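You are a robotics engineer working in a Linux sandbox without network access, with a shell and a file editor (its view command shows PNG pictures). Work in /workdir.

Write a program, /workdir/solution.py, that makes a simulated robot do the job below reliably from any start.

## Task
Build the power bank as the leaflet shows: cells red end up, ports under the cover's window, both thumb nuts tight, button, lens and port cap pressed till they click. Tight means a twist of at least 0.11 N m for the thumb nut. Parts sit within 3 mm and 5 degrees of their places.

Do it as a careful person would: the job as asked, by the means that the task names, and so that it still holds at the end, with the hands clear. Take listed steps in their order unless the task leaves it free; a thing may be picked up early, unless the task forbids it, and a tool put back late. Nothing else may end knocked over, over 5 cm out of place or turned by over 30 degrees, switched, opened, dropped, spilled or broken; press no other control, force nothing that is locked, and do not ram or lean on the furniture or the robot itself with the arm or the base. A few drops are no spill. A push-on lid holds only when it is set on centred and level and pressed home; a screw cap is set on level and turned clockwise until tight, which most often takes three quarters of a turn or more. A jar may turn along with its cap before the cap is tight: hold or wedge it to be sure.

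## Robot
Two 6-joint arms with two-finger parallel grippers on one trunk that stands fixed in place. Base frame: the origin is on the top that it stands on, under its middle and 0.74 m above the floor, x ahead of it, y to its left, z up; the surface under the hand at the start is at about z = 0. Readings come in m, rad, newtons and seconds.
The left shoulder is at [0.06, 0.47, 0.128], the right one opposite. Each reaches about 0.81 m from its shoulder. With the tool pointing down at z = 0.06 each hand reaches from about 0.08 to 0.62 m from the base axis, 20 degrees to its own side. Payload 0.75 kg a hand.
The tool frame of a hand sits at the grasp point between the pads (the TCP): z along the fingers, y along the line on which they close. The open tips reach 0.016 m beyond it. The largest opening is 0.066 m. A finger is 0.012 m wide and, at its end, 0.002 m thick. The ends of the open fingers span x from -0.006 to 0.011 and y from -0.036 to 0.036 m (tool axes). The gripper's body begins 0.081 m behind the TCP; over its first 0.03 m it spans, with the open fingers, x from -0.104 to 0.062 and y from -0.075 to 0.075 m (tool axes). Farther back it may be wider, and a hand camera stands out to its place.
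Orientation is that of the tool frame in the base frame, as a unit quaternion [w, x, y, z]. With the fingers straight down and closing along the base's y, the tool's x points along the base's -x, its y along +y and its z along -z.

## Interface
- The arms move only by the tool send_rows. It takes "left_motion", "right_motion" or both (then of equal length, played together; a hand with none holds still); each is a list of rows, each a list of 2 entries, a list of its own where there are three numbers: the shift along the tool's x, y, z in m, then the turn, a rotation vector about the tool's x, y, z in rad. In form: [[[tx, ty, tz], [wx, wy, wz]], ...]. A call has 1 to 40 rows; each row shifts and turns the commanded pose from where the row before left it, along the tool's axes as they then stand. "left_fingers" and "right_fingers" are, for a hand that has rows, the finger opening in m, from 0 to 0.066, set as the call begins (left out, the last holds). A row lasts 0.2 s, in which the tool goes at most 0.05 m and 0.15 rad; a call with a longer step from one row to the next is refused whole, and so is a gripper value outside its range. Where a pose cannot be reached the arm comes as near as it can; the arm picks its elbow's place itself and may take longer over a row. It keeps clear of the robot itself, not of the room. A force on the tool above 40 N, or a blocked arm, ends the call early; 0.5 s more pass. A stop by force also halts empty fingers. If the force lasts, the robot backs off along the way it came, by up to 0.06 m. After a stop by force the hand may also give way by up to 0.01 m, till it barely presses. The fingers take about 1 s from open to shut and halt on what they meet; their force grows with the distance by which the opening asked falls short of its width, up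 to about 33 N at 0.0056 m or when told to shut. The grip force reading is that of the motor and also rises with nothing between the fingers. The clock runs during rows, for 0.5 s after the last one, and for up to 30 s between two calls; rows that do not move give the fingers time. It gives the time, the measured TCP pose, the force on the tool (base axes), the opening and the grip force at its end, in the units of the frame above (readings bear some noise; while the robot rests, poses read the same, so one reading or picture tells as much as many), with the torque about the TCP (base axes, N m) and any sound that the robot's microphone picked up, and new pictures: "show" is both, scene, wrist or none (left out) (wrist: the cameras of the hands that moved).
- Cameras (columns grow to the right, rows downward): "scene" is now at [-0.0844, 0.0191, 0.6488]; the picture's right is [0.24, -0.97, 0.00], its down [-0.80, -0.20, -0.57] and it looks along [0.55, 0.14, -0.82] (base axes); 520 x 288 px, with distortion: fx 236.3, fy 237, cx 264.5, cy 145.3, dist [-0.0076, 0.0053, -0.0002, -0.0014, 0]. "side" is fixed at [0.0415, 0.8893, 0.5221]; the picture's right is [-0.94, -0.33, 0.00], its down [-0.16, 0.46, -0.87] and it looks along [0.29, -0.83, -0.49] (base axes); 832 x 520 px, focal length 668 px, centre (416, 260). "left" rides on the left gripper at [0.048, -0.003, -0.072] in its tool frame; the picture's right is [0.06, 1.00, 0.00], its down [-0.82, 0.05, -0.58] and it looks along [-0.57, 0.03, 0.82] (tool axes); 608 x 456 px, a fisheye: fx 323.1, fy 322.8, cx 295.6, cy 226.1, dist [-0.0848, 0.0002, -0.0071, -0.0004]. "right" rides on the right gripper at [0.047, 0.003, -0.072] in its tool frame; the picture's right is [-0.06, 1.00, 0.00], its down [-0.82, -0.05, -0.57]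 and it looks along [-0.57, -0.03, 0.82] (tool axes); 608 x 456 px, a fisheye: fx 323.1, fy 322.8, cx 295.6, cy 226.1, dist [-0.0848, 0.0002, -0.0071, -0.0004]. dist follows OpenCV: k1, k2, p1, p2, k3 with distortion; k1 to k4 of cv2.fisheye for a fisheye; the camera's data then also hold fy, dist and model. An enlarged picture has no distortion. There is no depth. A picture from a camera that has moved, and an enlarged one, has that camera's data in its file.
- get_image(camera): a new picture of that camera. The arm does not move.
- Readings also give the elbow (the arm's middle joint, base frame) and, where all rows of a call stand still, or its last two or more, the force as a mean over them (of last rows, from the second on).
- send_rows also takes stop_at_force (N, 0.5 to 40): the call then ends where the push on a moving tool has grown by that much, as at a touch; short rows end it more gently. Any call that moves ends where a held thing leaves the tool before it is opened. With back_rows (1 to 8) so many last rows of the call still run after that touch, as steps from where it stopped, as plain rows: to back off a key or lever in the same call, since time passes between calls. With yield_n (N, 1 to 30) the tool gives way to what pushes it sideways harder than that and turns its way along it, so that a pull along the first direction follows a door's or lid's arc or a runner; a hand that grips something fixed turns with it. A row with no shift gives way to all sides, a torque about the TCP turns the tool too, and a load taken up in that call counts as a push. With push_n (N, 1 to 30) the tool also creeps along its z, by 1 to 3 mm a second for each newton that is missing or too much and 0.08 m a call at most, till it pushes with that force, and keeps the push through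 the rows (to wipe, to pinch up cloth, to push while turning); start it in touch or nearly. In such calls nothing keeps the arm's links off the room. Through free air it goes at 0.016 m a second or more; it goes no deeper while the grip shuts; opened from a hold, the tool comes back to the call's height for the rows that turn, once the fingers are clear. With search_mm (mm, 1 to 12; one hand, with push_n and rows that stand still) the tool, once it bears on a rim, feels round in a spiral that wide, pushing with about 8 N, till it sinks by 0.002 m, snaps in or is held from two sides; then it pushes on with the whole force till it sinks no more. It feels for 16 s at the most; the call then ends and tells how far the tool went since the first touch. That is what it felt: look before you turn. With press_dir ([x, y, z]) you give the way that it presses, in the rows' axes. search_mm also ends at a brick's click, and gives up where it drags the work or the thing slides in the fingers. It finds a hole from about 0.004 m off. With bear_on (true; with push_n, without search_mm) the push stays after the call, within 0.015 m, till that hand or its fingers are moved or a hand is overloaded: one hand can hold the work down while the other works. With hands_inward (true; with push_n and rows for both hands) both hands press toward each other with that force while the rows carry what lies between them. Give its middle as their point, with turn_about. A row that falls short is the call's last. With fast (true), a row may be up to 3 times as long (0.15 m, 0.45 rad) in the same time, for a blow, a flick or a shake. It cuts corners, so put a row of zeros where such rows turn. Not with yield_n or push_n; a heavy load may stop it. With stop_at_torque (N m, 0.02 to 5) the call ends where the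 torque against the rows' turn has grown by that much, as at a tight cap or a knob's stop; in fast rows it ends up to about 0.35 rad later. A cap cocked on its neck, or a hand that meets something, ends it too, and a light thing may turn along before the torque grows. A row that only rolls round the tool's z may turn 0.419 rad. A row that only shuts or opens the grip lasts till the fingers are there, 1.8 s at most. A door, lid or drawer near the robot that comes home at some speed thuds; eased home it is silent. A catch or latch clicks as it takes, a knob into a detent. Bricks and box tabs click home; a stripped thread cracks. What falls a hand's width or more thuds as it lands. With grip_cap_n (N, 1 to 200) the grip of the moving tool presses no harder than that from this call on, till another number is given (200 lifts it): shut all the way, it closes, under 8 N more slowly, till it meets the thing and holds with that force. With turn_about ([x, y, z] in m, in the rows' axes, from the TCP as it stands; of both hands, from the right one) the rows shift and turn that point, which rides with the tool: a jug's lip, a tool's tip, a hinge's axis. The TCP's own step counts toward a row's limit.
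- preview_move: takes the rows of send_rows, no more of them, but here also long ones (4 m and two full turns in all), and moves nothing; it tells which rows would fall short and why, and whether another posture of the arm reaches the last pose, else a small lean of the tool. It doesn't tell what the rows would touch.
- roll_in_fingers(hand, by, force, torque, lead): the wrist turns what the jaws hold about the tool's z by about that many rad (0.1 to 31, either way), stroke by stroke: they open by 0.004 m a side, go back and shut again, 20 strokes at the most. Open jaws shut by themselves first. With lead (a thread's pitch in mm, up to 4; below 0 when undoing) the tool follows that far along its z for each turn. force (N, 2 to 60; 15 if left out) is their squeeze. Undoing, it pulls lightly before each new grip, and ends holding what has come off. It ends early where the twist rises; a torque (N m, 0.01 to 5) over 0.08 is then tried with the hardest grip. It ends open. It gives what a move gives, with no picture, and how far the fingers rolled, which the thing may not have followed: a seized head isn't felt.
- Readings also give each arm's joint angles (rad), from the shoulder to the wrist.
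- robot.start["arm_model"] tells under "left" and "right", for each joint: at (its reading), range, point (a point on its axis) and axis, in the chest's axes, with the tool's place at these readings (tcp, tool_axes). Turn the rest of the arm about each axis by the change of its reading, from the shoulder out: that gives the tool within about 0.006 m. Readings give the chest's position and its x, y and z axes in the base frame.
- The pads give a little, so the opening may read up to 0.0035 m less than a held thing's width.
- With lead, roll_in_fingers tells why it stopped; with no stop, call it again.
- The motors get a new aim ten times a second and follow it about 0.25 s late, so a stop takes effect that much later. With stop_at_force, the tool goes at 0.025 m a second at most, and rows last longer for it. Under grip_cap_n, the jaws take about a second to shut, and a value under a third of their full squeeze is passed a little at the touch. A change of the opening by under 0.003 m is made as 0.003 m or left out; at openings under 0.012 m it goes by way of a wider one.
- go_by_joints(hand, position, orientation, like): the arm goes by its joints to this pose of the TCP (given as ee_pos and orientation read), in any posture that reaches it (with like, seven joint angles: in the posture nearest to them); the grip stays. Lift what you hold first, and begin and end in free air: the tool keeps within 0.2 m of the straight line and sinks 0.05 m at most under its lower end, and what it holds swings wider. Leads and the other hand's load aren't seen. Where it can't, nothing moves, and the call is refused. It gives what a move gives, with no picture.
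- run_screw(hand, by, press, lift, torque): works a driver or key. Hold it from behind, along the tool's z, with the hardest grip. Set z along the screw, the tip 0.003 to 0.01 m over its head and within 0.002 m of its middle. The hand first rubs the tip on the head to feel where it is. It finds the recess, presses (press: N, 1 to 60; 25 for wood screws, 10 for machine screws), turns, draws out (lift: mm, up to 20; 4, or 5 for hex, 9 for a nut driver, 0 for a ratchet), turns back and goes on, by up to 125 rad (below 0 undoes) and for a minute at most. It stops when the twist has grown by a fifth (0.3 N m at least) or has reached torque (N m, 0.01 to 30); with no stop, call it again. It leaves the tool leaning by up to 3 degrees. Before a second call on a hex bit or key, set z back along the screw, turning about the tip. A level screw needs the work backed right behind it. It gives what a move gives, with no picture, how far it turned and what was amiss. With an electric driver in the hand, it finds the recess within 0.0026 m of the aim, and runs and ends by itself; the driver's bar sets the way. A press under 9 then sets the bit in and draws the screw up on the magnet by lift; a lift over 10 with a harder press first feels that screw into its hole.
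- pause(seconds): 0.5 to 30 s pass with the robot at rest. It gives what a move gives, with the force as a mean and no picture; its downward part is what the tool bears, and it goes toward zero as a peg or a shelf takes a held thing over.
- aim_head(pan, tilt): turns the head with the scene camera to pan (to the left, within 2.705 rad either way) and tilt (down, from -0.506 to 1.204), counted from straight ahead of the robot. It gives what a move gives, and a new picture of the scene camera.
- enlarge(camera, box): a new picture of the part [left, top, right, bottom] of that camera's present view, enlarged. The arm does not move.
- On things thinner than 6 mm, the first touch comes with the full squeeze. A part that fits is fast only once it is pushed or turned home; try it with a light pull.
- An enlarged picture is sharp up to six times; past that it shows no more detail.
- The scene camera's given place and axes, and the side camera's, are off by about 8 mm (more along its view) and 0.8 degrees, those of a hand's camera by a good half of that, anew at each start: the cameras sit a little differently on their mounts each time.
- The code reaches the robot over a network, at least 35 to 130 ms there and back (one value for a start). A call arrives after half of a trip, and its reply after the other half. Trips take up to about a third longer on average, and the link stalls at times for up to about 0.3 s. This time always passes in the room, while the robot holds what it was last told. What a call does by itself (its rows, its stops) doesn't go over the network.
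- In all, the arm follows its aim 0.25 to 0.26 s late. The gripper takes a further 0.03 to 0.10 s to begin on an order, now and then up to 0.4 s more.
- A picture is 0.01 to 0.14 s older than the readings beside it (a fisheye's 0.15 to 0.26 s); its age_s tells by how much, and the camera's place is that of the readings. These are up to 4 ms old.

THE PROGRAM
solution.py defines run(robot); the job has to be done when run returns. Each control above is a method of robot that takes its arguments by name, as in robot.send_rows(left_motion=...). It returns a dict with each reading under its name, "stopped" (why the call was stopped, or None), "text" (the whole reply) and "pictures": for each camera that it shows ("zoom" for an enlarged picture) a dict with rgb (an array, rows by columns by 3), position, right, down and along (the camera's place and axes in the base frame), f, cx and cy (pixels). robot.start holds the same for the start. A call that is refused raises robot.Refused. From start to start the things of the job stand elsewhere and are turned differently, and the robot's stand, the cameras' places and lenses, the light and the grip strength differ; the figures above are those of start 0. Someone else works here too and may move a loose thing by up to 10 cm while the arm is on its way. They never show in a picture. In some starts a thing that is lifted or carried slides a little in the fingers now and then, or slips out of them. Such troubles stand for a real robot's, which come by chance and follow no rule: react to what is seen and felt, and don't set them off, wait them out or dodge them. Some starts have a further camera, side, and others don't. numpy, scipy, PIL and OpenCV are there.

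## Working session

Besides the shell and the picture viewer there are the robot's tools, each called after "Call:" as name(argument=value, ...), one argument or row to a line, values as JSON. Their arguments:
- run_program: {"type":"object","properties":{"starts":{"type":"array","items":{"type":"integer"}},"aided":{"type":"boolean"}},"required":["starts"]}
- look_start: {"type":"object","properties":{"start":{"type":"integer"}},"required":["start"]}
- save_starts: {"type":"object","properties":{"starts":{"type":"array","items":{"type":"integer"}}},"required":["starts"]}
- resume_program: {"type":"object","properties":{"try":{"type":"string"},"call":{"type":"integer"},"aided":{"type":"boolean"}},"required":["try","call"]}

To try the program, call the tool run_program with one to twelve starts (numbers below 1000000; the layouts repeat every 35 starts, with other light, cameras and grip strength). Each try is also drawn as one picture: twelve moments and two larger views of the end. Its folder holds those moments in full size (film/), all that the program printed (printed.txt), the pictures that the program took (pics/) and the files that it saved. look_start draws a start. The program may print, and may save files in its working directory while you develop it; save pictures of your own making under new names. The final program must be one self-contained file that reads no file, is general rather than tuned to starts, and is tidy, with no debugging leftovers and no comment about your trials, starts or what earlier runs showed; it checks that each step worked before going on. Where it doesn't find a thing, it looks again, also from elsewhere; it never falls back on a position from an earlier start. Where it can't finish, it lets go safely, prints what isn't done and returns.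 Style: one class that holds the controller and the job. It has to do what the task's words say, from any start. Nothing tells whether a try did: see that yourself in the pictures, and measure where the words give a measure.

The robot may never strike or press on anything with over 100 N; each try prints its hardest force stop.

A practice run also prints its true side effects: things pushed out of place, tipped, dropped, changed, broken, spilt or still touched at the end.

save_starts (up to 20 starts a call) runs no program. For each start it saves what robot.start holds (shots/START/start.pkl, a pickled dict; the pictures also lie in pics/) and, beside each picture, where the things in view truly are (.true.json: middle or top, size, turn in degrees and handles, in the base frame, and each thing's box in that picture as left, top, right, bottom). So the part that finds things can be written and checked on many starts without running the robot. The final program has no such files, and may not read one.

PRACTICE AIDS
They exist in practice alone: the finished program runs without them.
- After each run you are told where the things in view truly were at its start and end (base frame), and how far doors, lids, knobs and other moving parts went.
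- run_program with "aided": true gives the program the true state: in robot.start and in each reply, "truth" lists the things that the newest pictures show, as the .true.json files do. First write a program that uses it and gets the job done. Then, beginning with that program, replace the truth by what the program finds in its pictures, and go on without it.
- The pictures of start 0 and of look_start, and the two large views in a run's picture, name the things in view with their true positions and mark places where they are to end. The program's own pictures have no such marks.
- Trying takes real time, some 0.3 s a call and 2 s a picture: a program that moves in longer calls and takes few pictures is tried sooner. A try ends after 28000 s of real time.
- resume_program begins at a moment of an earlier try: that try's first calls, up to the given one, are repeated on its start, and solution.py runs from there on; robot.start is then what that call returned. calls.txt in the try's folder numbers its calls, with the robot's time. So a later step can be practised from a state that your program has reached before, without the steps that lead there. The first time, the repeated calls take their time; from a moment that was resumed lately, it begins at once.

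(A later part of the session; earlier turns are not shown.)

```bash
cd /workdir; cat src/b_kit.py
```

```text
# ---------------------------------------------------------------- the kit
# A part's frame lies in the middle of its underside, with z up and y along its length.

MAT_LOW, MAT_HIGH, MAT_TOP = np.array([0.208, -0.140]), np.array([0.478, 0.480]), 0.008
BASE = np.array([0.308, 0.170, 0.016])            # the middle of the base plate's top
RODS = ((0, 0.052), (0, -0.052))                  # from the middle of any part of the stack
ROD_TOP = 0.1235
HOLES = [(x * 0.0106, y * 0.0106) for x in (1, -1) for y in (-3, -1, 1, 3)]
WINDOW, BUTTON_POST, LENS_POST = (0, 0.018), (0, -0.012), (0, -0.030)
PORTS = ((0, 0.0261), (0, 0.0101))
RESTS = {"plate": (0.251, 0.010, 0.020), "board": (0.331, 0.010, 0.020), "cover": (0.418, 0.010, 0.020)}
SOCKETS = [(x, y) for x in (0.248, 0.300) for y in (0.29, 0.34, 0.39, 0.44)]
PINS = [(x, -0.092) for x in (0.243, 0.288, 0.333, 0.378)]
LEANS = (0, 8, -8, 16, -16, 24, -24)              # of the hand on a part, in degrees


def bore(radius, height, eye, end):
    """The mouth of a bore in a part's top (end 1) or underside (end -1), if the eye sees it well."""
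    steep = end * (eye[2] - height) > 0.35 * np.hypot(*eye[:2])
    return rim(circle(radius, 16), height, -BRIGHT)[:16 * steep]


def cage_edges(eye):
    return np.vstack([block(23 * MM, 44 * MM, 0, 40 * MM, REDDER, eye)]
                     + [rim(circle(9.4 * MM, 14, hole), 40 * MM, -BRIGHT) for hole in HOLES])


def cell_edges(eye):
    top = 64.4 * MM
    edges = [cylinder(9.15 * MM, 0, top, GREEN, eye, 1 * MM)]
    if eye[2] > 70 * MM:
        edges += [rim(circle(7 * MM), top, RED), silhouette(circle(3.65 * MM, 16), top, 65 * MM, -RED, eye)]
    return np.vstack(edges)


def plate_edges(eye):
    return np.vstack([silhouette(rectangle(22 * MM, 57 * MM), 0, 4 * MM, WARM, eye)]
                     + [rim(rectangle(4.1 * MM, 38.15 * MM, centre=(x, 0)), 4 * MM, -WARM) for x in (-0.0106, 0.0106)]
                     + [rim(circle(2.45 * MM, 10, rod), 4 * MM, -REDDER) for rod in RODS])


def spacer_edges(eye):
    ends = [bore(2.23 * MM, (6 + 5 * end) * MM, eye, end) for end in (1, -1)]
    return np.vstack([cylinder(6.03 * MM, 0, 12.05 * MM, REDDER, eye, 0.55 * MM), *ends])


def board_edges(eye):
    chips = (((14.1, -7.2), (5.4, 5.4), 5.6), ((0.2, -12.3), (3.9, 3.9), 7.2), ((-13.7, -23.3), (4.05, 5.05), 2.6))
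    return np.vstack([silhouette(rectangle(*np.multiply(half, MM), 1.3 * MM, np.multiply(centre, MM)),
                                 1.6 * MM, top * MM, BLACK, eye) for centre, half, top in chips]
                     + [rim(rectangle(7.1 * MM, 2.7 * MM, 1.3 * MM, port), 11.5 * MM, REDDER) for port in PORTS]
                     + [rim(circle(2.45 * MM, 12, rod), 1.6 * MM, -BRIGHT) for rod in RODS])


def case_edges(eye):
    mouths = [rim(rectangle(27 * MM, 59 * MM, corner=3 * MM), end, -REDDER)
              for end in (0, 92 * MM) if (eye[2] - end) * (end - MM) > 0]
    return np.vstack([block(29 * MM, 61 * MM, 0, 92 * MM, WARM, eye, 3 * MM), *mouths])


def cover_edges(eye):
    return np.vstack([silhouette(rectangle(29 * MM, 61 * MM, corner=2 * MM), 0, 5 * MM, BLACK, eye, 1.2 * MM),
                      cylinder(3.05 * MM, 5.2 * MM, 10.5 * MM, BRIGHT, eye, 0.2 * MM, BUTTON_POST),
                      cylinder(4.5 * MM, 5.2 * MM, 10.5 * MM, BRIGHT, eye, 0.2 * MM, LENS_POST)])


def nut_edges(eye):
    return np.vstack([clear_of(cylinder(8.9 * MM, 3 * MM, 13 * MM, WARM, eye, 0.3 * MM), eye, 5.5 * MM, 0, 3 * MM),
                      clear_of(cylinder(5.5 * MM, 0, 3 * MM, WARM, eye, 0.2 * MM), eye, 9 * MM, 3 * MM, 13 * MM),
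                      bore(2.28 * MM, 13 * MM, eye, 1), bore(2.28 * MM, 0, eye, -1)])


def cap_edges(eye):
    rib, grey = rectangle(5.9 * MM, 11.7 * MM, 2 * MM, corner=2 * MM), np.array([1.0, 0.0, -0.4])
    flange = silhouette(rectangle(11.5 * MM, 17.9 * MM, 1.5 * MM), 4.1 * MM, 6.2 * MM, grey, eye, 0.6 * MM)
    foot = rim(rib, 6.2 * MM, -BRIGHT)
    return np.vstack([past(flange, eye, 6.4 * MM, 12.2 * MM, 15.8 * MM),
                      past(silhouette(rib, 6 * MM, 15.8 * MM, grey, eye, 1 * MM), eye, 12 * MM, 18.4 * MM, 6.2 * MM),
                      foot[((foot[:, :3] - eye) * foot[:, 6:9]).sum(1) > 0.3 * eye[2]]])


def button_edges(eye):
    return np.vstack([cylinder(6.45 * MM, 0, 12.15 * MM, RED, eye, 1.1 * MM), bore(3.2 * MM, 0.7 * MM, eye, -1)])


def lens_edges(eye):
    return np.vstack([cylinder(7.95 * MM, 0, 12.15 * MM, WARM, eye, 1 * MM), bore(4.7 * MM, 0.7 * MM, eye, -1)])


def rod_edges(eye, rods=RODS):
    """The threaded ends of the rods, with their round tips, in the base's frame."""
    edges, angles = [], np.linspace(0.05, 0.95, 12)[:, None] * np.pi
    for rod in rods:
        middle = np.array([*rod, ROD_TOP - BASE[2] - 2 * MM])
        sight = (middle - eye) / np.linalg.norm(middle - eye)
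        across = np.cross(sight, UP) / np.hypot(*sight[:2])
        outward = np.cos(angles) * across + np.sin(angles) * np.cross(across, sight)
        edges += [edge_rows(middle + 2 * MM * outward, np.cross(sight, outward), -outward, BRIGHT),
                  flanks(2 * MM, middle[2] - 9 * MM, middle[2], BRIGHT, eye, 6, rod)]
    return np.vstack(edges)


def mat_edges(eye):
    """What lies fixed on the mat before the work begins: its border, the base's contacts and rods, the plate."""
    middle, half = (MAT_LOW + MAT_HIGH) / 2, (MAT_HIGH - MAT_LOW) / 2
    border = silhouette(rectangle(*half, 8 * MM, middle, 15 * MM), 0, MAT_TOP, -GREEN, eye, 2 * MM)
    border[border[:, 6] > 0.5, 9:] = (-0.4, -0.5, 0.9)
    dots = np.vstack([rim(circle(5.1 * MM, 12, hole), 0, BRIGHT) for hole in HOLES])
    base = [dots[np.abs(dots[:, 7]) < 0.8]] + [flanks(2 * MM, 0.03, 0.1, WARM, eye - BASE, 16, rod) for rod in RODS]
    return np.vstack([border, placed(frame(BASE), np.vstack(base)),
                      placed(frame(RESTS["plate"]), plate_edges(eye - RESTS["plate"]))])


def skin(outline, bottom, top, spacing=4 * MM):
    """Points on the sides of an upright prism."""
    heights = np.linspace(bottom, top, int((top - bottom) / spacing) + 2)
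    return np.vstack([outline[0] + height * UP for height in heights])


def grip(width, height, angle, along=0.0, pad=PAD, yaw=-90, across=0.0):
    """The hand's pose on a part, closing along the part's x and leaning from its z by an angle, and its cost."""
    pose = tool_pose((across, along, height), yaw * DEG, angle * DEG) @ frame(-np.array(pad))
    cost = 0.03 * abs(along) + 0.2 * (pad[2] - PAD[2]) + 0.3 * abs(pad[0] - PAD[0])
    return SimpleNamespace(pose=pose, width=width, cost=cost)


def kind(name, edges, size, height, width=None, turns=None, hue=None, slack=0, leans=LEANS):
    """A kind of part. Size is a diameter and a height, or three lengths, in mm. The fingers take it at height and
    span width there. Turns is how many times round it looks the same, hue its shares of red, green and blue,
    and slack how far from its middle it may be held."""
    size, round_part = np.array(size) * MM, len(size) == 2
    outline = circle(size[0] / 2, 20) if round_part else rectangle(*size[:2] / 2, corner=0)
    flips = [frame((0, 0, size[-1]), (0, np.pi, 0))] * (edges in (spacer_edges, case_edges))
    turns, width = turns or (24 if round_part else 2), width * MM if width else size[0]
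    return SimpleNamespace(
        name=name, edges=edges, round=round_part, height=size[-1], half=size[[0, -2]] / 2, hue=hue,
        width=width, turns=turns, skin=skin(outline, 0, size[-1]),
        alike=[flip @ frame(turn=(0, 0, 2 * np.pi * turn / turns))
               for flip in [np.eye(4)] + flips for turn in range(turns)],
        grips=[grip(width, (height + (height > 5) * abs(lean) / 16) * MM, lean, along * MM, yaw=yaw)
               for along in sorted({0, slack, -slack}) for lean in leans for yaw in (-90, 90)[:1 + (turns == 1)]]
        + [grip(width, height * MM, 0, pad=PAD + (aside, 0, 0)) for aside in (-2.5 * MM, 2.5 * MM) if round_part])


CAGE = kind("cage", cage_edges, (46, 88, 40), 32, slack=21)
CELL = kind("cell", cell_edges, (18.3, 65), 59, leans=(0, 8, 16, 24))      # the camera has to see its side
PLATE = kind("plate", plate_edges, (44, 114, 4), 2)
SPACER = kind("spacer", spacer_edges, (12, 12), 7.5, hue=(33, 33, 33))
BOARD = kind("board", board_edges, (44, 114, 1.6), 0.8, turns=1)
CASE = kind("case", case_edges, (58, 122, 92), 82, slack=25)
COVER = kind("cover", cover_edges, (58, 122, 5), 2.5, turns=1)
NUT = kind("thumb nut", nut_edges, (18, 13), 9, hue=(46, 38, 15))
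CAP = kind("port cap", cap_edges, (23, 36, 16), 13, width=12, hue=(29, 32, 38))
BUTTON = kind("button", button_edges, (13, 12), 7.5, hue=(60, 20, 20))
LENS = kind("lens", lens_edges, (16, 12), 7.5, hue=(42, 39, 18))
NUT.skin = np.vstack([skin(circle(5.5 * MM, 20), 0, 0)[:20], skin(circle(9 * MM, 20), 3 * MM, NUT.height)])
FLAT = (COVER, PLATE, BOARD)

# Further grips: along the cap's rib, to get it out of a tight place; on a flat part with the very tips, if it
# lies off its rests; on the wall in the mouth of a fallen case; and on a nut with its axis on that of the wrist.
CAP.grips += [grip(24 * MM, (13 + abs(lean) / 16) * MM, lean, yaw=0) for lean in LEANS]
for flat in FLAT:
    flat.grips += [grip(flat.width, 0.4 * flat.height, 0, pad=(PAD[0], 0, 0.0162 - 0.4 * flat.height), yaw=yaw)
                   for yaw in (-90, 90)]
WALL_GRIPS = [grip(2 * MM, 83 * MM, way * angle, wall * MM, yaw=0, across=way * 12 * MM)
              for angle in (30, 38) for way in (1, -1) for wall in (60, -60)]
SCREWING = grip(NUT.width, 10.5 * MM, 0, pad=PAD * UP)


def resting(kind, yaw, tilt=0, lift=0.0):
    """A part's pose with its middle over the origin and its lowest point at the lift. Angles are in degrees."""
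    pose = frame(turn=(0, 0, yaw * DEG)) @ frame(turn=(tilt * DEG, 0, 0)) @ frame(-kind.height / 2 * UP)
    return shifted(pose, z=lift - carried(pose, kind.skin)[:, 2].min())


def standing(kind, lifts=(0.0,)):
    yaws = range(0, 360 // kind.turns, 15 if kind.round else 4)
    return [resting(kind, yaw, 0, lift) for lift in lifts for yaw in yaws]


def toppled(kind, tilt=90, spacing=30):
    return [resting(kind, yaw, tilt) for yaw in range(0, 360, spacing)]


def on_its_side(kind):
    """The poses of a box that has fallen on its broad side."""
    fallen = frame(turn=(0, np.pi / 2, 0)) @ frame(-kind.height / 2 * UP)
    return [frame(kind.half[0] * UP, (0, 0, yaw * DEG)) @ fallen for yaw in range(0, 180, 9)]


def middle_of(kind, pose):
    return carried(pose, kind.height / 2 * UP)


def turning_grips(kind, angles, anywhere=False):
    """Grips across a round part that does not stand, some with the very ends of the fingers. It is taken at its
    waist to stand it up (a cell near its red end), and anywhere to shift it."""
    waists = (8 * MM if kind is NUT else kind.height / 2) + np.array((0, 3, -3) if anywhere else [0]) * MM
    reaches = (0.011, 0.014, 0.0165)
    if kind is CELL:
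        waists, reaches = (0.033, 0.02, 0.046, 0.006, 0.059) if anywhere else [0.046], (0.011, 0.0135)
    grips = [grip(kind.width, waist, way * angle, pad=(PAD[0], 0, reach))
             for waist in waists for angle in angles for way in (1, -1) for reach in reaches]
    for each in grips:
        each.cost += 0.03 * abs(carried(each.pose, PAD)[2] - waists[0])
    return grips


def aslant(kind, pose):
    """The slant of a flat part that lies with one edge on something, and grips that reach down to its low edge."""
    slant = frame(turn=turn_of(frame(turn=(0, 0, -yaw_of(pose))) @ pose))
    low, high = np.percentile(carried(slant, kind.skin), (0, 100), axis=0)
    slant = shifted(slant, *-(low + high)[:2] / 2, -low[2])
    grips = [grip(high[0] - low[0], 0, lean, yaw=yaw) for lean in LEANS for yaw in (-90, 90)]
    for each in grips:
        each.pose = inverse(slant) @ shifted(each.pose, z=-carried(each.pose, FINGER_CORNERS)[:, 2].min())
    return slant, grips


# What is sought, from large to small: a kind, the ways it may rest, its hue, and whether it takes a close look.
SOUGHT = ([(CASE, standing(CASE), None, False), (CASE, on_its_side(CASE), None, True),
           (CAGE, standing(CAGE), None, False)]
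          + [(kind, standing(kind, (0.012, 0.0)), None, False) for kind in FLAT]
          + [(CELL, standing(CELL), None, False), (CELL, toppled(CELL, 90, 6)[:30], (23, 47, 29), True),
             (CAP, standing(CAP)[::2], CAP.hue, True)]
          + [(kind, standing(kind) + toppled(kind), kind.hue, True) for kind in (BUTTON, LENS, NUT, SPACER)])

# What stands on the mat for good: the rods, the base in its nest, the sockets, rests and pins, and the mat's edge.
# Beside it: the phones and their cables.
FIXTURES = np.vstack(
    [skin(circle(2 * MM, 6, BASE[:2] + rod), BASE[2], ROD_TOP) for rod in RODS]
    + [skin(rectangle(0.04, 0.072, centre=BASE[:2]), MAT_TOP, 0.02)]
    + [skin(circle(0.012, 20, socket), MAT_TOP, 0.024, 0.01) for socket in SOCKETS]
    + [skin(rectangle(0.013, 0.003, centre=(x, y + end)), MAT_TOP, z)
       for x, y, z in RESTS.values() for end in (-0.034, 0.034)]
    + [skin(circle(2 * MM, 6, pin), MAT_TOP, 0.017) for pin in PINS]
    + [rectangle(*(MAT_HIGH - MAT_LOW) / 2 - inset, 2 * MM, (MAT_HIGH + MAT_LOW) / 2)[0] + (MAT_TOP - drop) * UP
       for inset, drop in ((0, 2 * MM), (2 * MM, 0))]
    + [skin(rectangle(0.09, 0.04, 0.006, (0.52, -0.206)), 0.004, 0.026, 0.008),
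       skin(rectangle(0.095, 0.04, 0.005, (0.295, -0.213)), 0.003, 0.005)])
LETTERING = skin(rectangle(0.006, 0.08, centre=(0.22, 0.17)), MAT_TOP, MAT_TOP)
ARM_FOOT = np.vstack([skin(circle(0.1, 90), 0.004, 0.02, 0.01), skin(circle(0.06, 50), 0.02, 0.15, 0.01)])


def floor_under(points):
    return MAT_TOP * np.all((points[..., :2] > MAT_LOW) & (points[..., :2] < MAT_HIGH), axis=-1)


def before_leaflet(points):
    """How far points are in front of the leaflet, which leans back behind the mat, or to its right."""
    return np.maximum(0.88 * (0.495 - points[:, 0]) + 0.47 * points[:, 2], -0.1 - points[:, 1])


def settled(kind, pose):
    """The pose, put level and down on the floor where it is nearly so."""
    tilt, level = tilt_of(pose) / DEG, 90 * round(tilt_of(pose) / DEG / 90)
    if tilt > 2.5 and not kind.round:
        return pose
    if abs(tilt - level) < 7:
        tilt = level
    rest = resting(kind, (np.arctan2(pose[0, 2], -pose[1, 2]) if kind.round else yaw_of(pose)) / DEG, tilt)
    place = np.subtract(*(carried(each, 0.8 * kind.height * UP) for each in (pose, rest)))
    place[2] = next((floor for floor in (0, MAT_TOP) if abs(place[2] - floor) < 2.5 * MM), place[2])
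    return shifted(rest, *place)


def stage(kind, place, height, entry, guide=None, drop=0, crowd=0):
    """A step of the leaflet. Heights are in mm over the base plate: that of the part's underside at the end, and
    where it first meets its guide. Guide gives the edges, in the base's frame, that show past the held part.
    A part with a drop is let go that much above its seat, where the fingers have no room. Crowd is how far
    its neighbours rise above the entry, and bite how far it has to sink to count as in."""
    bite = 4.5 if kind is CELL else 0.4 * min(entry - height, 8)
    return SimpleNamespace(kind=kind, seat=frame((*place, height * MM)), entry=(entry - height) * MM, guide=guide,
                           drop=drop * MM, crowd=crowd * MM, bite=bite * MM)


def hole_guide(hole):
    return lambda eye: rim(circle(9.4 * MM, 40, hole), 40 * MM, -BRIGHT)


def rod_guide(rod):
    return lambda eye: rod_edges(eye, [rod])


def cover_guide(eye):
    return placed(frame(92 * MM * UP), cover_edges(eye - 92 * MM * UP))


STAGES = ([stage(CAGE, (0, 0), 0, 5)]
          + [stage(CELL, hole, 0, 40, hole_guide(hole), drop=12, crowd=25) for hole in HOLES]
          + [stage(PLATE, (0, 0), 65, 107.5)]
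          + [stage(SPACER, rod, 69, 107.5, rod_guide(rod)) for rod in RODS]
          + [stage(BOARD, (0, 0), 81, 107.5), stage(CASE, (0, 0), 0, 82.5), stage(COVER, (0, 0), 92, 107.5, drop=7.5)]
          + [stage(NUT, rod, 97, 107.5, rod_guide(rod), drop=5) for rod in RODS]
          + [stage(BUTTON, BUTTON_POST, 97, 103, cover_guide), stage(LENS, LENS_POST, 97, 103, cover_guide, crowd=7),
             stage(CAP, WINDOW, 93, 97, cover_guide, crowd=13)])
SNAPPING = (BUTTON, LENS, CAP)


# ---------------------------------------------------------------- telling the parts


def same_place(part, kind, pose, tolerance):
    return np.linalg.norm((middle_of(part.kind, part.pose) - middle_of(kind, pose))[:2]) < tolerance


def loose_part(kind, found):
    """The part that a fit shows, if the fit is good."""
    return SimpleNamespace(kind=kind, pose=settled(kind, found.pose), sure=True) if found.share > 0.52 else None


def likeness(views, kind, pose, hue):
    """How well the colour of a part's upper side agrees with a hue, from 0 to 1."""
    points = carried(pose, kind.skin)
    points = points[points[:, 2] > points[:, 2].max() - 2 * MM]
    colour = np.median(mosaic(views, 0.35 * points.mean(0) + 0.65 * points[None])[0][0], axis=0)
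    return np.exp(-np.sum((100 * colour / (colour.sum() + 1) - hue) ** 2) / 150)


def candidates(views, kind, rests, hue, floor, count):
    """The likeliest poses for so many parts of a kind, with a few to spare."""
    if not count:
        return []
    rated = [(score * (likeness(views, kind, pose, hue) if hue else 1), pose)
             for score, pose in matches(views, kind.edges, rests, floor, 30 if hue else count + 2)]
    rated.sort(key=lambda entry: -entry[0])
    return [pose for score, pose in rated[:count + 3] if score > (0.35 if hue else 0.25)]


def refit(views, kind, pose):
    """Rates a pose by each view on its own, since the views disagree by what the arm's calibration misses."""
    fits = [fit([view], kind.edges, pose, (0.001, 0.001, 0.0002, 0.01, 0.01, 0.04), 1.5 * MM) for view in views]
    return SimpleNamespace(pose=pose, share=np.mean([each.share for each in fits]),
                           lead=sum(each.lead for each in fits))


def ways_to_rest(kind, pose):
    """The ways in which a part may rest if it is seen at about this pose."""
    if kind is CELL:
        heading = np.arctan2(pose[0, 2], -pose[1, 2]) / DEG
        return [resting(kind, heading + turn, 90) for turn in (0, 180)] + standing(kind)
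    if kind.round:
        upside_down = [] if kind is SPACER else [resting(kind, 0, 180)]
        return standing(kind) + toppled(kind) + upside_down + (toppled(kind, 43, 45) if kind is NUT else [])
    upright = [resting(kind, yaw_of(pose) / DEG + turn) for turn in (-8, 0, 8)]
    return upright + (on_its_side(kind) if kind is CASE else [])


def identify(views, kind, pose, note):
    """Tries the ways in which a part, or one of a like colour, may rest at about this pose, and gives the best."""
    guesses, middle, doubt = [], middle_of(kind, pose), 0.04 if kind is CASE else 0.006
    floors = {float(floor_under(middle + 0.008 * side)) for side in AROUND}
    spread = (0.003, 0.003, 0.0015, 0.06, 0.06, 0.2)
    for each in (NUT, LENS) if kind is NUT or kind is LENS else (kind,):
        for rest in ways_to_rest(each, pose):
            for floor in floors:
                for start in scan(views[0], each.edges, [shifted(rest, *middle[:2], floor)], doubt, 1):
                    guesses.append((each, fit(views, each.edges, start, spread, doubt / 4)))
    guesses.sort(key=lambda guess: -guess[1].lead)
    guesses = [(each, refit(views, each, settled(each, found.pose))) for each, found in guesses[:10]]
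    guesses.sort(key=lambda guess: -guess[1].lead)
    note("identify", kind.name, middle * 1000, ["%s t%.0f y%.0f z%.0f %.2f %d" % (k.name[:4], tilt_of(f.pose) / DEG, np.arctan2(f.pose[0, 2], -f.pose[1, 2]) / DEG, 1000 * middle_of(k, f.pose)[2], f.share, f.lead) for k, f in guesses[:5]])
    return loose_part(*guesses[0]) if guesses else None
```

```bash
cd /workdir; cat src/c_ctl.py src/d_find.py
```

```text
# ---------------------------------------------------------------- the job

# An arm's calibration: joint offsets, the place and turn of its foot, those of its camera's mount.
CALIBRATION_SPREAD = np.r_[[0.008] * 3, [0.04] * 3, [0.012, 0.012, 0.005], [0.008, 0.008, 0.015],
                           [0.004] * 3, [0.008] * 3]
VIEW_NOISE = np.r_[[0.13 * MM] * 3, [0.0005] * 3]
TRAVEL = 0.19                                     # a tool height above everything on the mat
# Tool poses that show each hand camera the mat: the place, then yaw, lean and tip in degrees.
CALIBRATION_POSES = {
    "left": (((0.31, 0.14, 0.21), 0, -12, 0), ((0.29, 0.15, 0.19), -45, 0, 0), ((0.308, 0.17, 0.17), -90, 0, 0),
             ((0.29, 0.20, 0.18), -90, 25, 0), ((0.30, 0.06, 0.17), -90, 5, 0), ((0.308, 0.10, 0.18), -90, -25, 0),
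             ((0.22, 0.14, 0.18), -90, 0, 25), ((0.37, 0.16, 0.18), -90, 0, -25), ((0.30, 0.28, 0.18), -90, -8, 0),
             ((0.308, 0.18, 0.18), 60, -8, 0), ((0.33, 0.27, 0.21), 0, -15, 0)),
    "right": (((0.30, -0.05, 0.20), 0, -12, 0), ((0.26, -0.07, 0.17), 45, 0, 0), ((0.26, -0.11, 0.16), 90, 15, 0),
              ((0.26, -0.03, 0.16), 90, -15, 0), ((0.32, -0.06, 0.16), 90, 0, 22), ((0.19, -0.05, 0.16), 70, 0, -22),
              ((0.22, -0.05, 0.14), 10, 10, 0))}
# Rounds of looks over the table: the arm, the tool's place, its yaw and its leans.
SWEEPS = ([("left", (0.32, y, 0.2), 0, (-24, -4, 16)) for y in (0.48, 0.29, 0.09)]
          + [("right", (0.32, -0.12, 0.2), 0, (-24, -4, 16))],
          [("left", (x, y, 0.21), -90, (-20, 15))
           for x, y in ((0.39, 0.2), (0.39, 0.45), (0.22, 0.5), (0.19, 0.25), (0.27, 0.05))]
          + [("right", (x, -0.12, 0.2), 90, (-20, 15)) for x in (0.2, 0.38)])
OVERVIEWS = (((-0.005, 0, 0.16), 0, 24), ((0, 0.01, 0.17), -90, 5))      # of the stack: from the base plate, yaw, lean
PARK = (0.33, 0.42, 0.24)                         # from the robot's base, to the arm's own side
# Offsets at which a part is lowered again if it does not go in.
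SEEK = np.array([(0, 0), (0, 0), (1, 0), (-1, 0), (0, 1), (0, -1)]) * 1.2 * MM
# How a part may have slid in the fingers, and by how many degrees it may have swung.
SLIDES = MM * np.array([(0, 0, -3), (0, 0, -6), (0, 0, -9), (3, 0, -2), (-3, 0, -2),
                        (0, 3, -2), (0, -3, -2), (0, 0, 3)])
SWINGS = (4, 9, 15, 21, 27, 33, 39, 45)
SHAKE = np.outer((11, -9, 7, -5, 3, 0), (0, 0, 0, 1, 1, 1)) / 1000                 # leaves the wrist amid its friction
STIRS = (0.01, 0.018, 0.026)                      # rad, by which the wrist circles a part that rests on its guide
STROKE = (2.7, -2.3)                              # the last joint's angles between which it turns a nut
STIFFNESS = 260                                   # N m/rad, of shoulder and elbow
PUSHES = ((14, 21, 27, 32, 42), (21, 32, 50), (26, 55))      # N, for the first, second and third try
CASE_SQUEEZE = 15                                 # N, across its thin walls
TIGHT = 0.11                                      # N m
ROOMY = 1 * MM                                    # the rating of a grip that is good enough
LEVEL = 8 * DEG                                   # the tilt up to which a part stays as it is put down
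NEXT_TO = 0.13                                    # how near a part may be to be in the way of another
GAPE, RELEASE = 5 * MM, 3 * MM                    # how far each finger stands off a part before and after a grip


class Unfinished(Exception):
    """A step that could not be done."""


class Mishap(Exception):
    """Something went wrong that another try can put right."""


class PowerBankBuilder:
    """Calibrates the arms, then fetches and fits the parts in the leaflet's order."""

    def __init__(self, robot):
        self.robot = robot
        self.left, self.right = self.arms = [
            SimpleNamespace(name=name, side=side, foot=np.eye(4), mount=None, calibration=np.zeros(18), sightings=[],
                            q=None, aim=None, way=np.zeros(6), trim=np.zeros((2, 6)), adrift=False, unanchored=0,
                            rested=True, width=OPEN, plan=None, held=None, grip_width=0.0, barred=[])
            for name, side in (("left", 1), ("right", -1))]
        self.parts, self.fitted, self.base, self.clicks = [], [], frame(BASE), 0
        self.read(robot.start)
        for arm in self.arms:
            arm.mount = inverse(forward(arm.side, arm.q)) @ given_pose(self.picture(arm.name))
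            self.lose_aim(arm)

    # ---- readings and moves

    def read(self, reply):
        """Takes in a reply. The joint angles are refined by the finer reading of the tool's pose."""
        for arm in self.arms:
            q = np.delete(reply[arm.name + "_joint angles"], 2)
            told = frame(reply[arm.name + "_ee_pos"])
            told[:3, :3] = Rotation.from_quat(np.roll(reply[arm.name + "_orientation"], -1)).as_matrix()
            pose, slope = slopes(lambda joints: forward(arm.side, joints), q)
            weighted = slope.T * np.r_[[1e8] * 3, [1e6] * 3]
            arm.q = q + np.linalg.solve(weighted @ slope + 2e6 * np.eye(6), weighted @ gap(pose, told))
            arm.width = reply[arm.name + "_grip_width"]
        self.clicks += any(word in str(reply.get("heard")) for word in ("snap", "click"))
        return reply

    def tool(self, arm, q=None, calibration=None):
        """The tool's true pose on the mat."""
        c = arm.calibration if calibration is None else calibration
        return frame(c[6:9], c[9:12]) @ arm.foot @ forward(arm.side, (arm.q if q is None else q) + c[:6])

    def mount(self, arm, calibration=None):
        """The camera's true pose on the tool."""
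        c = arm.calibration if calibration is None else calibration
        return frame(c[12:15], c[15:]) @ arm.mount

    def joints(self, arm, pose):
        """The joint readings at which the tool truly has this pose."""
        c = arm.calibration
        return joints_for(arm.side, inverse(frame(c[6:9], c[9:12]) @ arm.foot) @ pose) - c[:6]

    def reaches(self, arm, pose):
        """Whether the joints allow a pose, with the elbow well bent and the arm clear of the trunk."""
        q = self.joints(arm, pose)
        wrist, *hand = carried(inverse(arm.foot) @ pose, [(0, 0, -HAND), (-0.1, 0, -0.1), (0.06, 0, -0.1)])
        from_trunk = np.hypot(*np.r_[hand, np.linspace(wrist, SHOULDER * (1, arm.side, 1), 12)].T[:2])
        within_limits = np.all(q > JOINT_LOW) and np.all(q < JOINT_HIGH)
        return bool(within_limits and q[2] + arm.calibration[2] > 0.4 and from_trunk.min() > 0.105)

    def send(self, arm, aims, fingers=None, **options):
        """Runs the arm through these joint aims, one row each."""
        rows, pose = [], forward(arm.side, arm.aim)
        for aim in aims:
            target = forward(arm.side, aim)
            change = step(pose, target)
            turn = 0.41 if np.abs(change[:5]).max() < 1e-9 else 0.145
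            count = int(max(np.linalg.norm(change[:3]) / 0.048, np.linalg.norm(change[3:]) / turn)) + 1
            stops = [between(pose, target, part / count) for part in range(count + 1)]
            rows += [step(a, b).round(9).reshape(2, 3).tolist() for a, b in zip(stops, stops[1:])]
            pose, arm.aim = target, aim
        if fingers is not None:
            options[arm.name + "_fingers"] = float(np.clip(fingers, 0, OPEN))
        arm.rested, arm.unanchored = False, arm.unanchored + 1
        for first in range(0, len(rows), 40):
            reply = self.read(self.robot.send_rows(**{arm.name + "_motion": rows[first:first + 40]}, **options))
            if reply["stopped"] or "out of reach" in reply["text"]:
                self.lose_aim(arm)
                break
        if arm.held is not None and (arm.width < 0.5 * arm.grip_width or "left the tool" in str(reply["stopped"])):
            arm.held = None
            raise Mishap("it slipped out of the fingers")
        return reply

    def lose_aim(self, arm):
        """After a move that the robot steered itself, its aim is known only to be near the tool."""
        arm.aim, arm.way, arm.adrift = arm.q.copy(), np.zeros(6), True

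    def lag(self, arm, q):
        """How far the aim has to lead the joints: by their friction and load, and by what earlier moves missed."""
        return friction_lag(arm.side, q, arm.way) + arm.trim[0] + arm.way * arm.trim[1]

    def follow(self, arm, path, free=True, **options):
        """Runs the arm through these joint angles, aiming ahead of them by what friction holds back."""
        aims, last = [], arm.q
        for q in path:
            moved = np.abs(q - last) > 0.0015
            arm.way = np.where(moved, np.sign(q - last), arm.way)
            last = np.where(moved, q, last)
            aims.append(q + self.lag(arm, q))
        moved = np.abs(path[-1] - arm.q) > 0.01
        reply = self.send(arm, aims, **options)
        if free and not arm.adrift and not reply["stopped"]:
            arm.trim += np.array([np.ones(6), arm.way]) * moved * np.clip(path[-1] - arm.q, -0.006, 0.006) * 0.08
        return reply

    def move(self, arm, *poses, pace=0.04, **options):
        """Moves the tool in straight lines through the poses, by pace a row, and eases into the last."""
        path, start = [], self.tool(arm)
        for pose in poses:
            change = gap(start, pose)
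            swing = np.abs(self.joints(arm, pose) - self.joints(arm, start)).max()
            count = int(max(np.linalg.norm(change[:3]) / pace, max(swing, np.linalg.norm(change[3:])) / 0.13)) + 1
            parts = np.arange(1, count + 1) / count
            if pose is poses[-1] and np.linalg.norm(change[:3]) / count > 0.012:
                parts = np.r_[parts[:-1], 1 - 0.3 / count, 1]
            path += [self.joints(arm, self.blend(arm, start, pose, part)) for part in parts]
            start = pose
        return self.follow(arm, path, **options)

    def blend(self, arm, start, end, part):
        """A pose on the way; the wrist turns the way round that its joints allow."""
        first, last = self.joints(arm, start), self.joints(arm, end)
        if np.abs(last - first)[3:].max() < 0.5:
            return between(start, end, part)
        pose = self.tool(arm, first + part * (last - first))
        pose[:3, 3] = start[:3, 3] + part * (end[:3, 3] - start[:3, 3])
        return self.within_reach(arm, pose)

    def anchor(self, arm):
        """In free air, makes the robot's aim a known one again; it creeps a little with every call."""
        aim = arm.q + self.lag(arm, arm.q)
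        pose = forward(arm.side, aim)
        try:
            self.read(self.robot.go_by_joints(
                hand=arm.name, position=pose[:3, 3].tolist(), like=np.insert(arm.q, 2, 0).tolist(),
                orientation=np.roll(Rotation.from_matrix(pose[:3, :3]).as_quat(), 1).tolist()))
            arm.aim, arm.adrift, arm.unanchored = aim, False, 0
        except self.robot.Refused:
            pass

    # ---- pictures

    def picture(self, camera, box=None):
        if box is None:
            return self.robot.get_image(camera=camera)["pictures"][camera]
        return self.robot.enlarge(camera=camera, box=[int(side) for side in box])["pictures"]["zoom"]

    def look(self, arm, box=None):
        """A view of the hand's camera once the arm is at rest, with the fingers masked out."""
        if not arm.rested:
            self.read(self.robot.pause(seconds=0.5))
            arm.rested = True
        mount = self.mount(arm)
        holding = arm.held is not None
        fingers = [carried(inverse(mount), corners) for corners in finger_points(arm.width + holding * 1.5 * MM)]
        view = make_view(self.picture(arm.name, box), self.tool(arm) @ mount, fingers)
        view.any_step = 0.5 * holding
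        return view

    def close_look(self, arm, wide, points):
        """An enlarged view of the points."""
        spots = pixels(wide, points)
        size = np.array(wide.clear.shape[::-1])
        side = np.clip(np.ptp(spots, axis=0).max() + 24, 104, size[1])
        corner = np.clip((spots.min(0) + spots.max(0) - side) / 2, 0, size - side)
        view = self.look(arm, np.r_[corner, corner + side])
        view.centre += 0.5 * view.focal / wide.focal
        return view

    # ---- calibration

    def find_mat(self):
        """Places the mat roughly from the head camera, by its blue and its orange plate."""
        picture = self.picture("scene")
        view, grain, low = make_view(picture, given_pose(picture)), 4 * MM, np.array([-0.05, -0.6])
        colours, shown = mosaic([view], grid(low, (0.75, 0.9), grain, MAT_TOP))
        red, green, blue = np.moveaxis(colours / (colours.sum(2, keepdims=True) + 30), 2, 0)
        evidence = np.where(blue - np.maximum(green, red + 0.06) > 0.04, 1.0, -0.6 * (colours.sum(2) > 170)) * shown
        size = np.round((MAT_HIGH - MAT_LOW) / grain).astype(int)
        best = (0, None)
        for yaw in np.arange(-20, 21, 2) * DEG:
            template = np.zeros(size + 50, np.float32)
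            corners = carried(frame(turn=(0, 0, yaw)), [(x, y, 0) for x, y in ((1, 1), (1, -1), (-1, -1), (-1, 1))]
                              * np.r_[size / 2, 0])[:, :2] + (size + 49) / 2
            cv2.fillConvexPoly(template, np.round(corners[:, ::-1]).astype(np.int32), 1)
            score = cv2.matchTemplate(evidence.astype(np.float32), template, cv2.TM_CCORR) / template.sum()
            if score.max() > best[0]:
                middle = low + (np.array(np.unravel_index(score.argmax(), score.shape)) + (size + 49) / 2) * grain
                best = score.max(), frame((*middle, 0), (0, 0, yaw)) @ frame((*(MAT_LOW + MAT_HIGH) / -2, 0))
        if best[0] < 0.15:
            return False
        guesses = [fit([view], mat_edges, pose, (0.02, 0.02, 0.001, 0.002, 0.002, 0.05), 8 * MM)
                   for pose in scan(view, mat_edges, [best[1]], 0.03)]
        mat = max(guesses, key=lambda guess: guess.share).pose
        for arm in self.arms:
            arm.foot = inverse(frame((*mat[:2, 3], 0), (0, 0, yaw_of(mat))))
        return True

    def solve_calibration(self, arm):
        """Fits the arm's calibration to all its sightings of the mat and gives its covariance."""
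        for _ in range(2):
            information = np.diag(CALIBRATION_SPREAD ** -2)
            pull = -information @ arm.calibration
            for q, camera, weight in arm.sightings:
                pose, slope = slopes(lambda c: self.tool(arm, q, c) @ self.mount(arm, c), arm.calibration)
                miss = gap(pose, camera)
                weight = weight / (1 + miss @ weight @ miss / 30) if len(arm.sightings) > 3 else weight
                information += slope.T @ weight @ slope
                pull += slope.T @ weight @ miss
            arm.calibration = arm.calibration + np.linalg.solve(information, pull)
        return np.linalg.inv(information)

    def sight_mat(self, arm, covariance):
        """Measures the camera's pose against the mat and adds it to the arm's sightings, if the fit is good."""
        view = self.look(arm)
        slope = slopes(lambda c: self.tool(arm, None, c) @ self.mount(arm, c), arm.calibration)[1]
        spread = np.sqrt(np.diag(slope @ covariance @ slope.T)) + VIEW_NOISE
        doubt = 2 * (spread[:3].max() + 0.25 * spread[3:].max())
        pivot = frame((*view.pose[:2, 3], 0))
        starts = [pivot]

        def model(eye):
            return placed(inverse(pivot), mat_edges(eye + pivot[:3, 3]))

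        if doubt > 5 * MM:
            turns = [pivot @ frame(turn=(0, 0, yaw)) for yaw in np.array((0, -1.2, 1.2)) * spread[5]]
            starts = scan(view, model, turns, min(doubt, 0.045), 6)
        fits = [fit([view], model, start, (0.02,) * 3 + (0.06,) * 3, min(doubt + 2 * MM, 7 * MM)) for start in starts]
        found = max(fits, key=lambda guess: guess.share * guess.count, default=None)
        if found is None or found.share < 0.5:
            return False
        camera = pivot @ inverse(found.pose) @ view.pose
        lever = np.eye(6)
        lever[:3, 3:] = np.cross(camera[:3, 3] - pivot[:3, 3], np.eye(3))
        scatter = lever @ np.linalg.inv(found.information + np.eye(6)) @ lever.T + np.diag(VIEW_NOISE ** 2)
        arm.sightings.append((arm.q, camera, np.linalg.inv(scatter)))
        return True

    def within_reach(self, arm, pose):
        """The pose, drawn toward the shoulder as far as needed."""
        toward = carried(arm.foot, SHOULDER * (1, arm.side, 1))[:2] - pose[:2, 3]
        for part in np.arange(0, 0.5, 0.01):
            if self.reaches(arm, shifted(pose, *(toward * part))):
                break
        return shifted(pose, *(toward * part))

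    def park(self, arm):
        """Takes the hand up and to its own side."""
        pose = arm.foot @ tool_pose(np.multiply(PARK, (1, arm.side, 1)), 0)
        if np.linalg.norm(gap(self.tool(arm), pose)[:2]) > 0.05:
            self.hop(arm, pose)

    def column(self, arm, pose, height):
        """Poses that rise from a pose to a height, as straight up as the arm's reach allows."""
        rise = height - pose[2, 3]
        count = int(rise / 0.05) + 1 if rise > 0.01 else 0
        poses = [self.within_reach(arm, shifted(pose, z=rise * (index + 1) / count)) for index in range(count)]
        return poses[-1:] if count and np.allclose(poses[-1][:2, 3], pose[:2, 3]) else poses

    def hop(self, arm, pose, height=TRAVEL, **options):
        """Goes to a pose by way of a safe height."""
        if arm.adrift or arm.unanchored > 25:
            rise = self.column(arm, self.tool(arm), height)
            if rise:
                self.move(arm, *rise)
            self.anchor(arm)
        up, down = self.column(arm, self.tool(arm), height), self.column(arm, pose, height)[::-1]
        return self.move(arm, *up, *down, pose, **options)

    def travel(self, arm, pose, height=TRAVEL, **options):
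        """The same, with the other arm out of the way."""
        self.park(self.left if arm is self.right else self.right)
        return self.hop(arm, pose, height, **options)

    def calibrate(self, arm):
        """Shows the camera the mat from all sides."""
        covariance = np.diag(CALIBRATION_SPREAD ** 2)
        for place, *angles in CALIBRATION_POSES[arm.name] * 2:
            if len(arm.sightings) == len(CALIBRATION_POSES[arm.name]):
                break
            self.travel(arm, self.within_reach(arm, tool_pose(place, *np.radians(angles))), height=0.14)
            if self.sight_mat(arm, covariance):
                covariance = self.solve_calibration(arm)
        if len(arm.sightings) < 5:
            raise Unfinished(f"the {arm.name} hand's camera does not find the mat")

    # ---- finding the parts

    def obstacles(self, near=None, without=()):
        """Points on all that stands on the table, or on what is near a pose."""
        points = np.vstack([FIXTURES] + [carried(arm.foot, ARM_FOOT + SHOULDER * (1, arm.side, 0)) for arm in self.arms]
                           + [carried(part.pose, part.kind.skin) for part in self.parts + self.fitted
                              if not any(part is other for other in without)])
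        return points if near is None else points[np.linalg.norm(points[:, :2] - near[:2, 3], axis=1) < 0.16]

    def missing(self, kind):
        """How many parts of a kind are still to be found."""
        return sum(stage.kind is kind for stage in STAGES) - sum(part.kind is kind for part in self.parts + self.fitted)

    def sweep(self, looks):
        """The views of one round of looks."""
        views = []
        for name, place, yaw, leans in looks:
            arm = getattr(self, name)
            for lean in leans:
                self.travel(arm, self.within_reach(arm, tool_pose(place, yaw * DEG, lean * DEG)), fingers=OPEN)
                views.append(self.look(arm))
        return views

    def survey(self, sweeps):
        """Finds the loose parts afresh. What is found is masked out before smaller things are sought."""
        views = [view for looks in sweeps for view in self.sweep(looks)]
        floor = grid((0.08, -0.28), (0.53, 0.61), 1.5 * MM)
        floor[..., 2] = floor_under(floor)
        conceal(views, carried(self.base, skin(rectangle(0.03, 0.062), 0, 0)))
        for part in self.fitted:
            conceal(views, carried(part.pose, part.kind.skin))
        known, self.parts = [part for part in self.parts if part.sure], []
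        for kind, rests, hue, closely in SOUGHT:
            for pose in candidates(views, kind, rests, hue, floor, self.missing(kind)):
                if self.missing(kind) and not any(same_place(part, kind, pose, 0.01) for part in self.parts):
                    if closely:
                        unmoved = [part for part in known if part.kind is kind and same_place(part, kind, pose, 0.003)]
                        part = unmoved[0] if unmoved else self.examine(kind, pose)
                    else:
                        spread = (0.003, 0.003, 0.004, 0.02, 0.02, 0.05)
                        part = loose_part(kind, fit(views, kind.edges, pose, spread, 2.5 * MM))
                    if part and self.missing(part.kind):
                        self.parts.append(part)
                        conceal(views, carried(part.pose, part.kind.skin))
        self.note("survey", "; ".join("%s %.0f %.0f %.0f y%.0f t%.0f" % (p.kind.name, *1000 * middle_of(p.kind, p.pose), yaw_of(p.pose) / DEG, tilt_of(p.pose) / DEG) for p in self.parts))

    def viewpoints(self, middle, headings):
        """Rated poses of either hand that show its camera a place, with nothing in between."""
        points = self.obstacles(frame(middle))
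        others = points[np.linalg.norm(points - middle, axis=1) > 0.016]
        others = others[others[:, 2] > middle[2] + 0.008]
        for arm in self.arms:
            for heading in headings:
                for distance in (0.18, 0.24):
                    pose = tool_pose((0, 0, 0), heading, -4 * DEG)
                    sight = (pose @ arm.mount)[:3, :3] @ (0, 0.12, 1)
                    pose[:3, 3] = middle - distance * sight - (pose @ arm.mount)[:3, 3]
                    room = self.room(arm, pose, OPEN, 0, points)
                    clear = np.linalg.norm(np.cross(others - middle, sight), axis=1).min(initial=0.014)
                    if room > 2 * MM:
                        rating = room + clear - 0.02 * distance
                        yield SimpleNamespace(arm=arm, pose=pose, heading=heading, rating=rating)

    def examine(self, kind, pose):
        """Looks at a small or fallen part closely from two sides, and gives it as it truly lies, if it is there."""
        middle, views = middle_of(kind, pose), []
        first = np.arctan2(pose[1, 2], pose[0, 2])
        options = list(self.viewpoints(middle, first + np.arange(0, 2 * np.pi, np.pi / 4)))
        pairs = [(a.rating + b.rating + 0.002 * abs(np.cos(a.heading - first)), a, b) for a in options for b in options
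                 if a.arm is b.arm and 1 < (a.heading - b.heading) % (2 * np.pi) < 2.5]
        bounds = middle + (kind.half[1] + kind.height / 2) * AROUND
        for option in max(pairs, key=lambda pair: pair[0], default=())[1:]:
            self.travel(option.arm, option.pose, fingers=OPEN)
            views.append(self.close_look(option.arm, self.look(option.arm), bounds))
        return identify(views, kind, pose, self.note) if views else None
```

```bash
cd /workdir; cat src/e_plan.py
```

```text
    # ---- planning the grips

    def room(self, arm, pose, width, gape, obstacles):
        """Rates a pose of the hand by the room that it has, and by how easy it is for the arm."""
        if pose[2, 2] > -0.4 or not self.reaches(arm, pose) or not self.reaches(arm, shifted(pose, z=0.04)):
            return -1.0
        if any(np.all(np.abs(gap(pose, other)) < np.repeat((8 * MM, 6 * DEG), 3)) for other in arm.barred):
            return -1.0
        widest = min(width + 2 * gape, OPEN)
        corners = carried(pose, np.vstack([*finger_points(widest), HAND_CORNERS]))
        q = self.joints(arm, pose) + arm.calibration[:6]
        room = min(3 * (corners[:, 2] - floor_under(corners)).min(), before_leaflet(corners).min(), 0.03 * (q[2] - 0.7),
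                   0.5 * foot_clearance(arm.side, q - arm.calibration[:6], widest))
        room = hand_distance(carried(inverse(pose), obstacles), width, widest).min(initial=room)
        strain = 0.3 * abs(q[5]) + abs(q[3]) + 3 * max(0.7 - q[4], 0) + 3 * min(np.arccos(-pose[2, 2]), 0.5)
        return min(room, 0.004 + 0.1 * min(room, 0.012)) - 0.0005 * strain

    def best_turn(self, arm, kind, pose, grip, gape, obstacles):
        """Of the poses that look like this one, that in which the grip has most room, and its rating."""
        level = [each for each in pose @ kind.alike if abs(each[2, 0]) < 0.12 or not kind.round]
        return max(((self.room(arm, each @ grip.pose, grip.width, gape, obstacles), each) for each in level),
                   key=lambda entry: entry[0], default=(-1.0, pose))

    def endings(self, part, arms, grips, goals):
        """For each arm and grip, the best of the rated goals at which to let the part go."""
        goals = sorted(goals, key=lambda goal: -goal[0])
        goals = [(worth, pose, self.obstacles(pose, [part])) for worth, pose in goals]
        endings = []
        for arm in arms:
            for grip in grips:
                ending = SimpleNamespace(arm=arm, part=part, grip=grip, rating=-0.02, end=None, stage=None)
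                for worth, pose, obstacles in goals:
                    if worth > ending.rating:
                        room, end = self.best_turn(arm, part.kind, pose, grip, RELEASE, obstacles)
                        room -= 1.2 * MM * (floor_under(pose[:3, 3]) == 0)
                        if min(room, worth) > ending.rating:
                            ending.rating, ending.end = min(room, worth), end
                endings.append(ending)
        return [ending for ending in endings if ending.end is not None]

    def best_plan(self, part, pose, endings, without=()):
        """The best of the endings for a part that is taken up at this pose."""
        obstacles, best = self.obstacles(pose, [part, *without]), SimpleNamespace(rating=-1.0)
        for ending in sorted(endings, key=lambda ending: -ending.rating):
            if ending.rating + 0.6 * MM - ending.grip.cost > best.rating:
                room, start = self.best_turn(ending.arm, part.kind, pose, ending.grip, GAPE, obstacles)
                rating = min(room, ending.rating) + 0.1 * max(room, ending.rating) - ending.grip.cost
                if rating > best.rating:
                    best = SimpleNamespace(**{**vars(ending), "rating": rating, "start": start})
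        return best

    def free_spots(self, part, shunned=None):
        """Places where a part can stand well clear of all else, the mat's first, and not next to a shunned part."""
        places = grid((0.13, -0.11), (0.45, 0.56), 0.01).reshape(-1, 3)
        if shunned:
            away = np.linalg.norm((places - middle_of(shunned.kind, shunned.pose))[:, :2], axis=1)
            places = places[away > NEXT_TO + 0.005]
        places[:, 2] = floor_under(places)
        clear = KDTree(np.vstack([self.obstacles(without=[part]), LETTERING])[:, :2]).query(places[:, :2])[0]
        size = np.linalg.norm(part.kind.half) if not part.kind.round else max(part.kind.half[0], part.kind.height / 2)
        clear[np.all(np.abs(places - BASE)[:, :2] < (0.04, 0.072), axis=1)] = 0
        worth = np.minimum(clear - size, 0.04) + 3 * places[:, 2] - 0.02 * np.linalg.norm(places - BASE, axis=1)
        spots = []
        for index in np.argsort(-worth):
            if clear[index] > size + 6 * MM and all(np.linalg.norm(places[index] - spot) > 0.055 for spot in spots):
                spots.append(places[index])
        return spots[:22]

    def seatings(self, part, stage):
        """The endings at a stage's seat. The best one counts as roomy, since no other seat will do."""
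        grips = [SCREWING] if part.kind is NUT else [grip for grip in part.kind.grips if grip.width == part.kind.width]
        endings = self.endings(part, [self.left], grips, [(1.0, shifted(self.base @ stage.seat, z=stage.drop))])
        bonus = max([4 * MM - max(ending.rating for ending in endings), 0]) if endings else 0
        for ending in endings:
            ending.stage, ending.rating = stage, ending.rating + bonus
        return endings

    def routes(self, part, stage, shunned=None):
        """Gives the endings of ever longer ways to the seat: straight there, by way of a free spot where the part
        is stood up, and by way of one more spot where it can be taken better."""
        kind, upright = part.kind, tilt_of(part.pose) < 20 * DEG
        endings = self.seatings(part, stage)
        yield endings
        spots = self.free_spots(part, shunned)
        if upright or not kind.round:
            stands = [shifted(resting(kind, yaw), *spot) for spot in spots for yaw in range(0, 360 // kind.turns, 30)]
            goals = [(self.best_plan(part, pose, endings).rating, pose) for pose in stands]
            yield self.endings(part, self.arms, WALL_GRIPS if kind is CASE and not upright else kind.grips, goals)
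            if kind in FLAT and tilt_of(part.pose) > LEVEL:
                slant, grips = aslant(kind, part.pose)
                yield self.endings(part, self.arms, grips, [(worth, pose @ slant) for worth, pose in goals])
            return
        worths = [self.best_plan(part, shifted(resting(kind, 0), *spot), endings).rating for spot in spots]
        stands = standing(kind) if kind is CELL else toppled(kind, 14)
        goals = [(worth, shifted(stand, *spot)) for worth, spot in zip(worths, spots) for stand in stands]
        endings = self.endings(part, self.arms, turning_grips(kind, (30, 40, 50, 58)), goals)
        yield endings
        lying = [shifted(rest, *spot) for spot in spots for rest in toppled(kind)]
        endings = sorted(endings, key=lambda ending: -ending.rating)[:12]
        goals = [(self.best_plan(part, pose, endings).rating, pose) for pose in lying]
        grips = turning_grips(kind, (45, 60, 75, 82, 90, 98, 105, 120, 135, 148), anywhere=True)
        yield self.endings(part, self.arms, grips, goals)

    def plan(self, stage):
        """The next move toward a stage: of a part of its kind, or of one that is in the way."""
        parts = [part for part in self.parts if part.kind is stage.kind]
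        parts = [part for part in parts if same_place(part, stage.kind, self.base @ stage.seat, 0.02)] or parts
        best = SimpleNamespace(rating=-1.0)
        for level in zip_longest(*(self.routes(part, stage) for part in parts), fillvalue=[]):
            plans = [self.best_plan(part, part.pose, endings) for part, endings in zip(parts, level)]
            self.note("  level", [round(1000 * plan.rating, 1) for plan in plans])
            best = max([best] + plans, key=lambda plan: plan.rating)
            if best.rating > ROOMY:
                return best
        clearing = self.clearing(parts[0])
        if clearing.rating > max(best.rating, 0):
            return clearing
        if best.rating < -5 * MM:
            raise Mishap("there is no room for the fingers")
        return best

    def refuge(self, arm):
        """Where to leave the held part: where it was, or in the open if it is a cell, which might not stay up."""
        part, hold = arm.plan.part, SimpleNamespace(pose=inverse(arm.held), width=arm.plan.grip.width)
        if part.kind is not CELL:
            return arm.plan.start
        rests = [(0.005, rest) for rest in standing(CELL)] + [(0.001, rest) for rest in toppled(CELL)]
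        goals = [(worth, shifted(rest, *spot)) for spot in self.free_spots(part) for worth, rest in rests]
        return next((ending.end for ending in self.endings(part, [arm], [hold], goals)), arm.plan.start)

    def clearing(self, part):
        """A move that takes away the neighbour which is most in the way of a part."""
        grips = part.kind.grips if tilt_of(part.pose) < 20 * DEG else turning_grips(part.kind, (90,), anywhere=True)
        anywhere = [SimpleNamespace(arm=arm, grip=grip, rating=0.01) for arm in self.arms for grip in grips]
        near = [other for other in self.parts if other is not part and same_place(other, part.kind, part.pose, NEXT_TO)]
        gains = [self.best_plan(part, part.pose, anywhere, [other]).rating for other in near]
        if max(gains, default=-1) < self.best_plan(part, part.pose, anywhere).rating + 0.3 * MM:
            return SimpleNamespace(rating=-1.0)
        other = near[np.argmax(gains)]
        routes = list(self.routes(other, next(stage for stage in STAGES if stage.kind is other.kind), part))
        return self.best_plan(other, other.pose, routes[-1])
```

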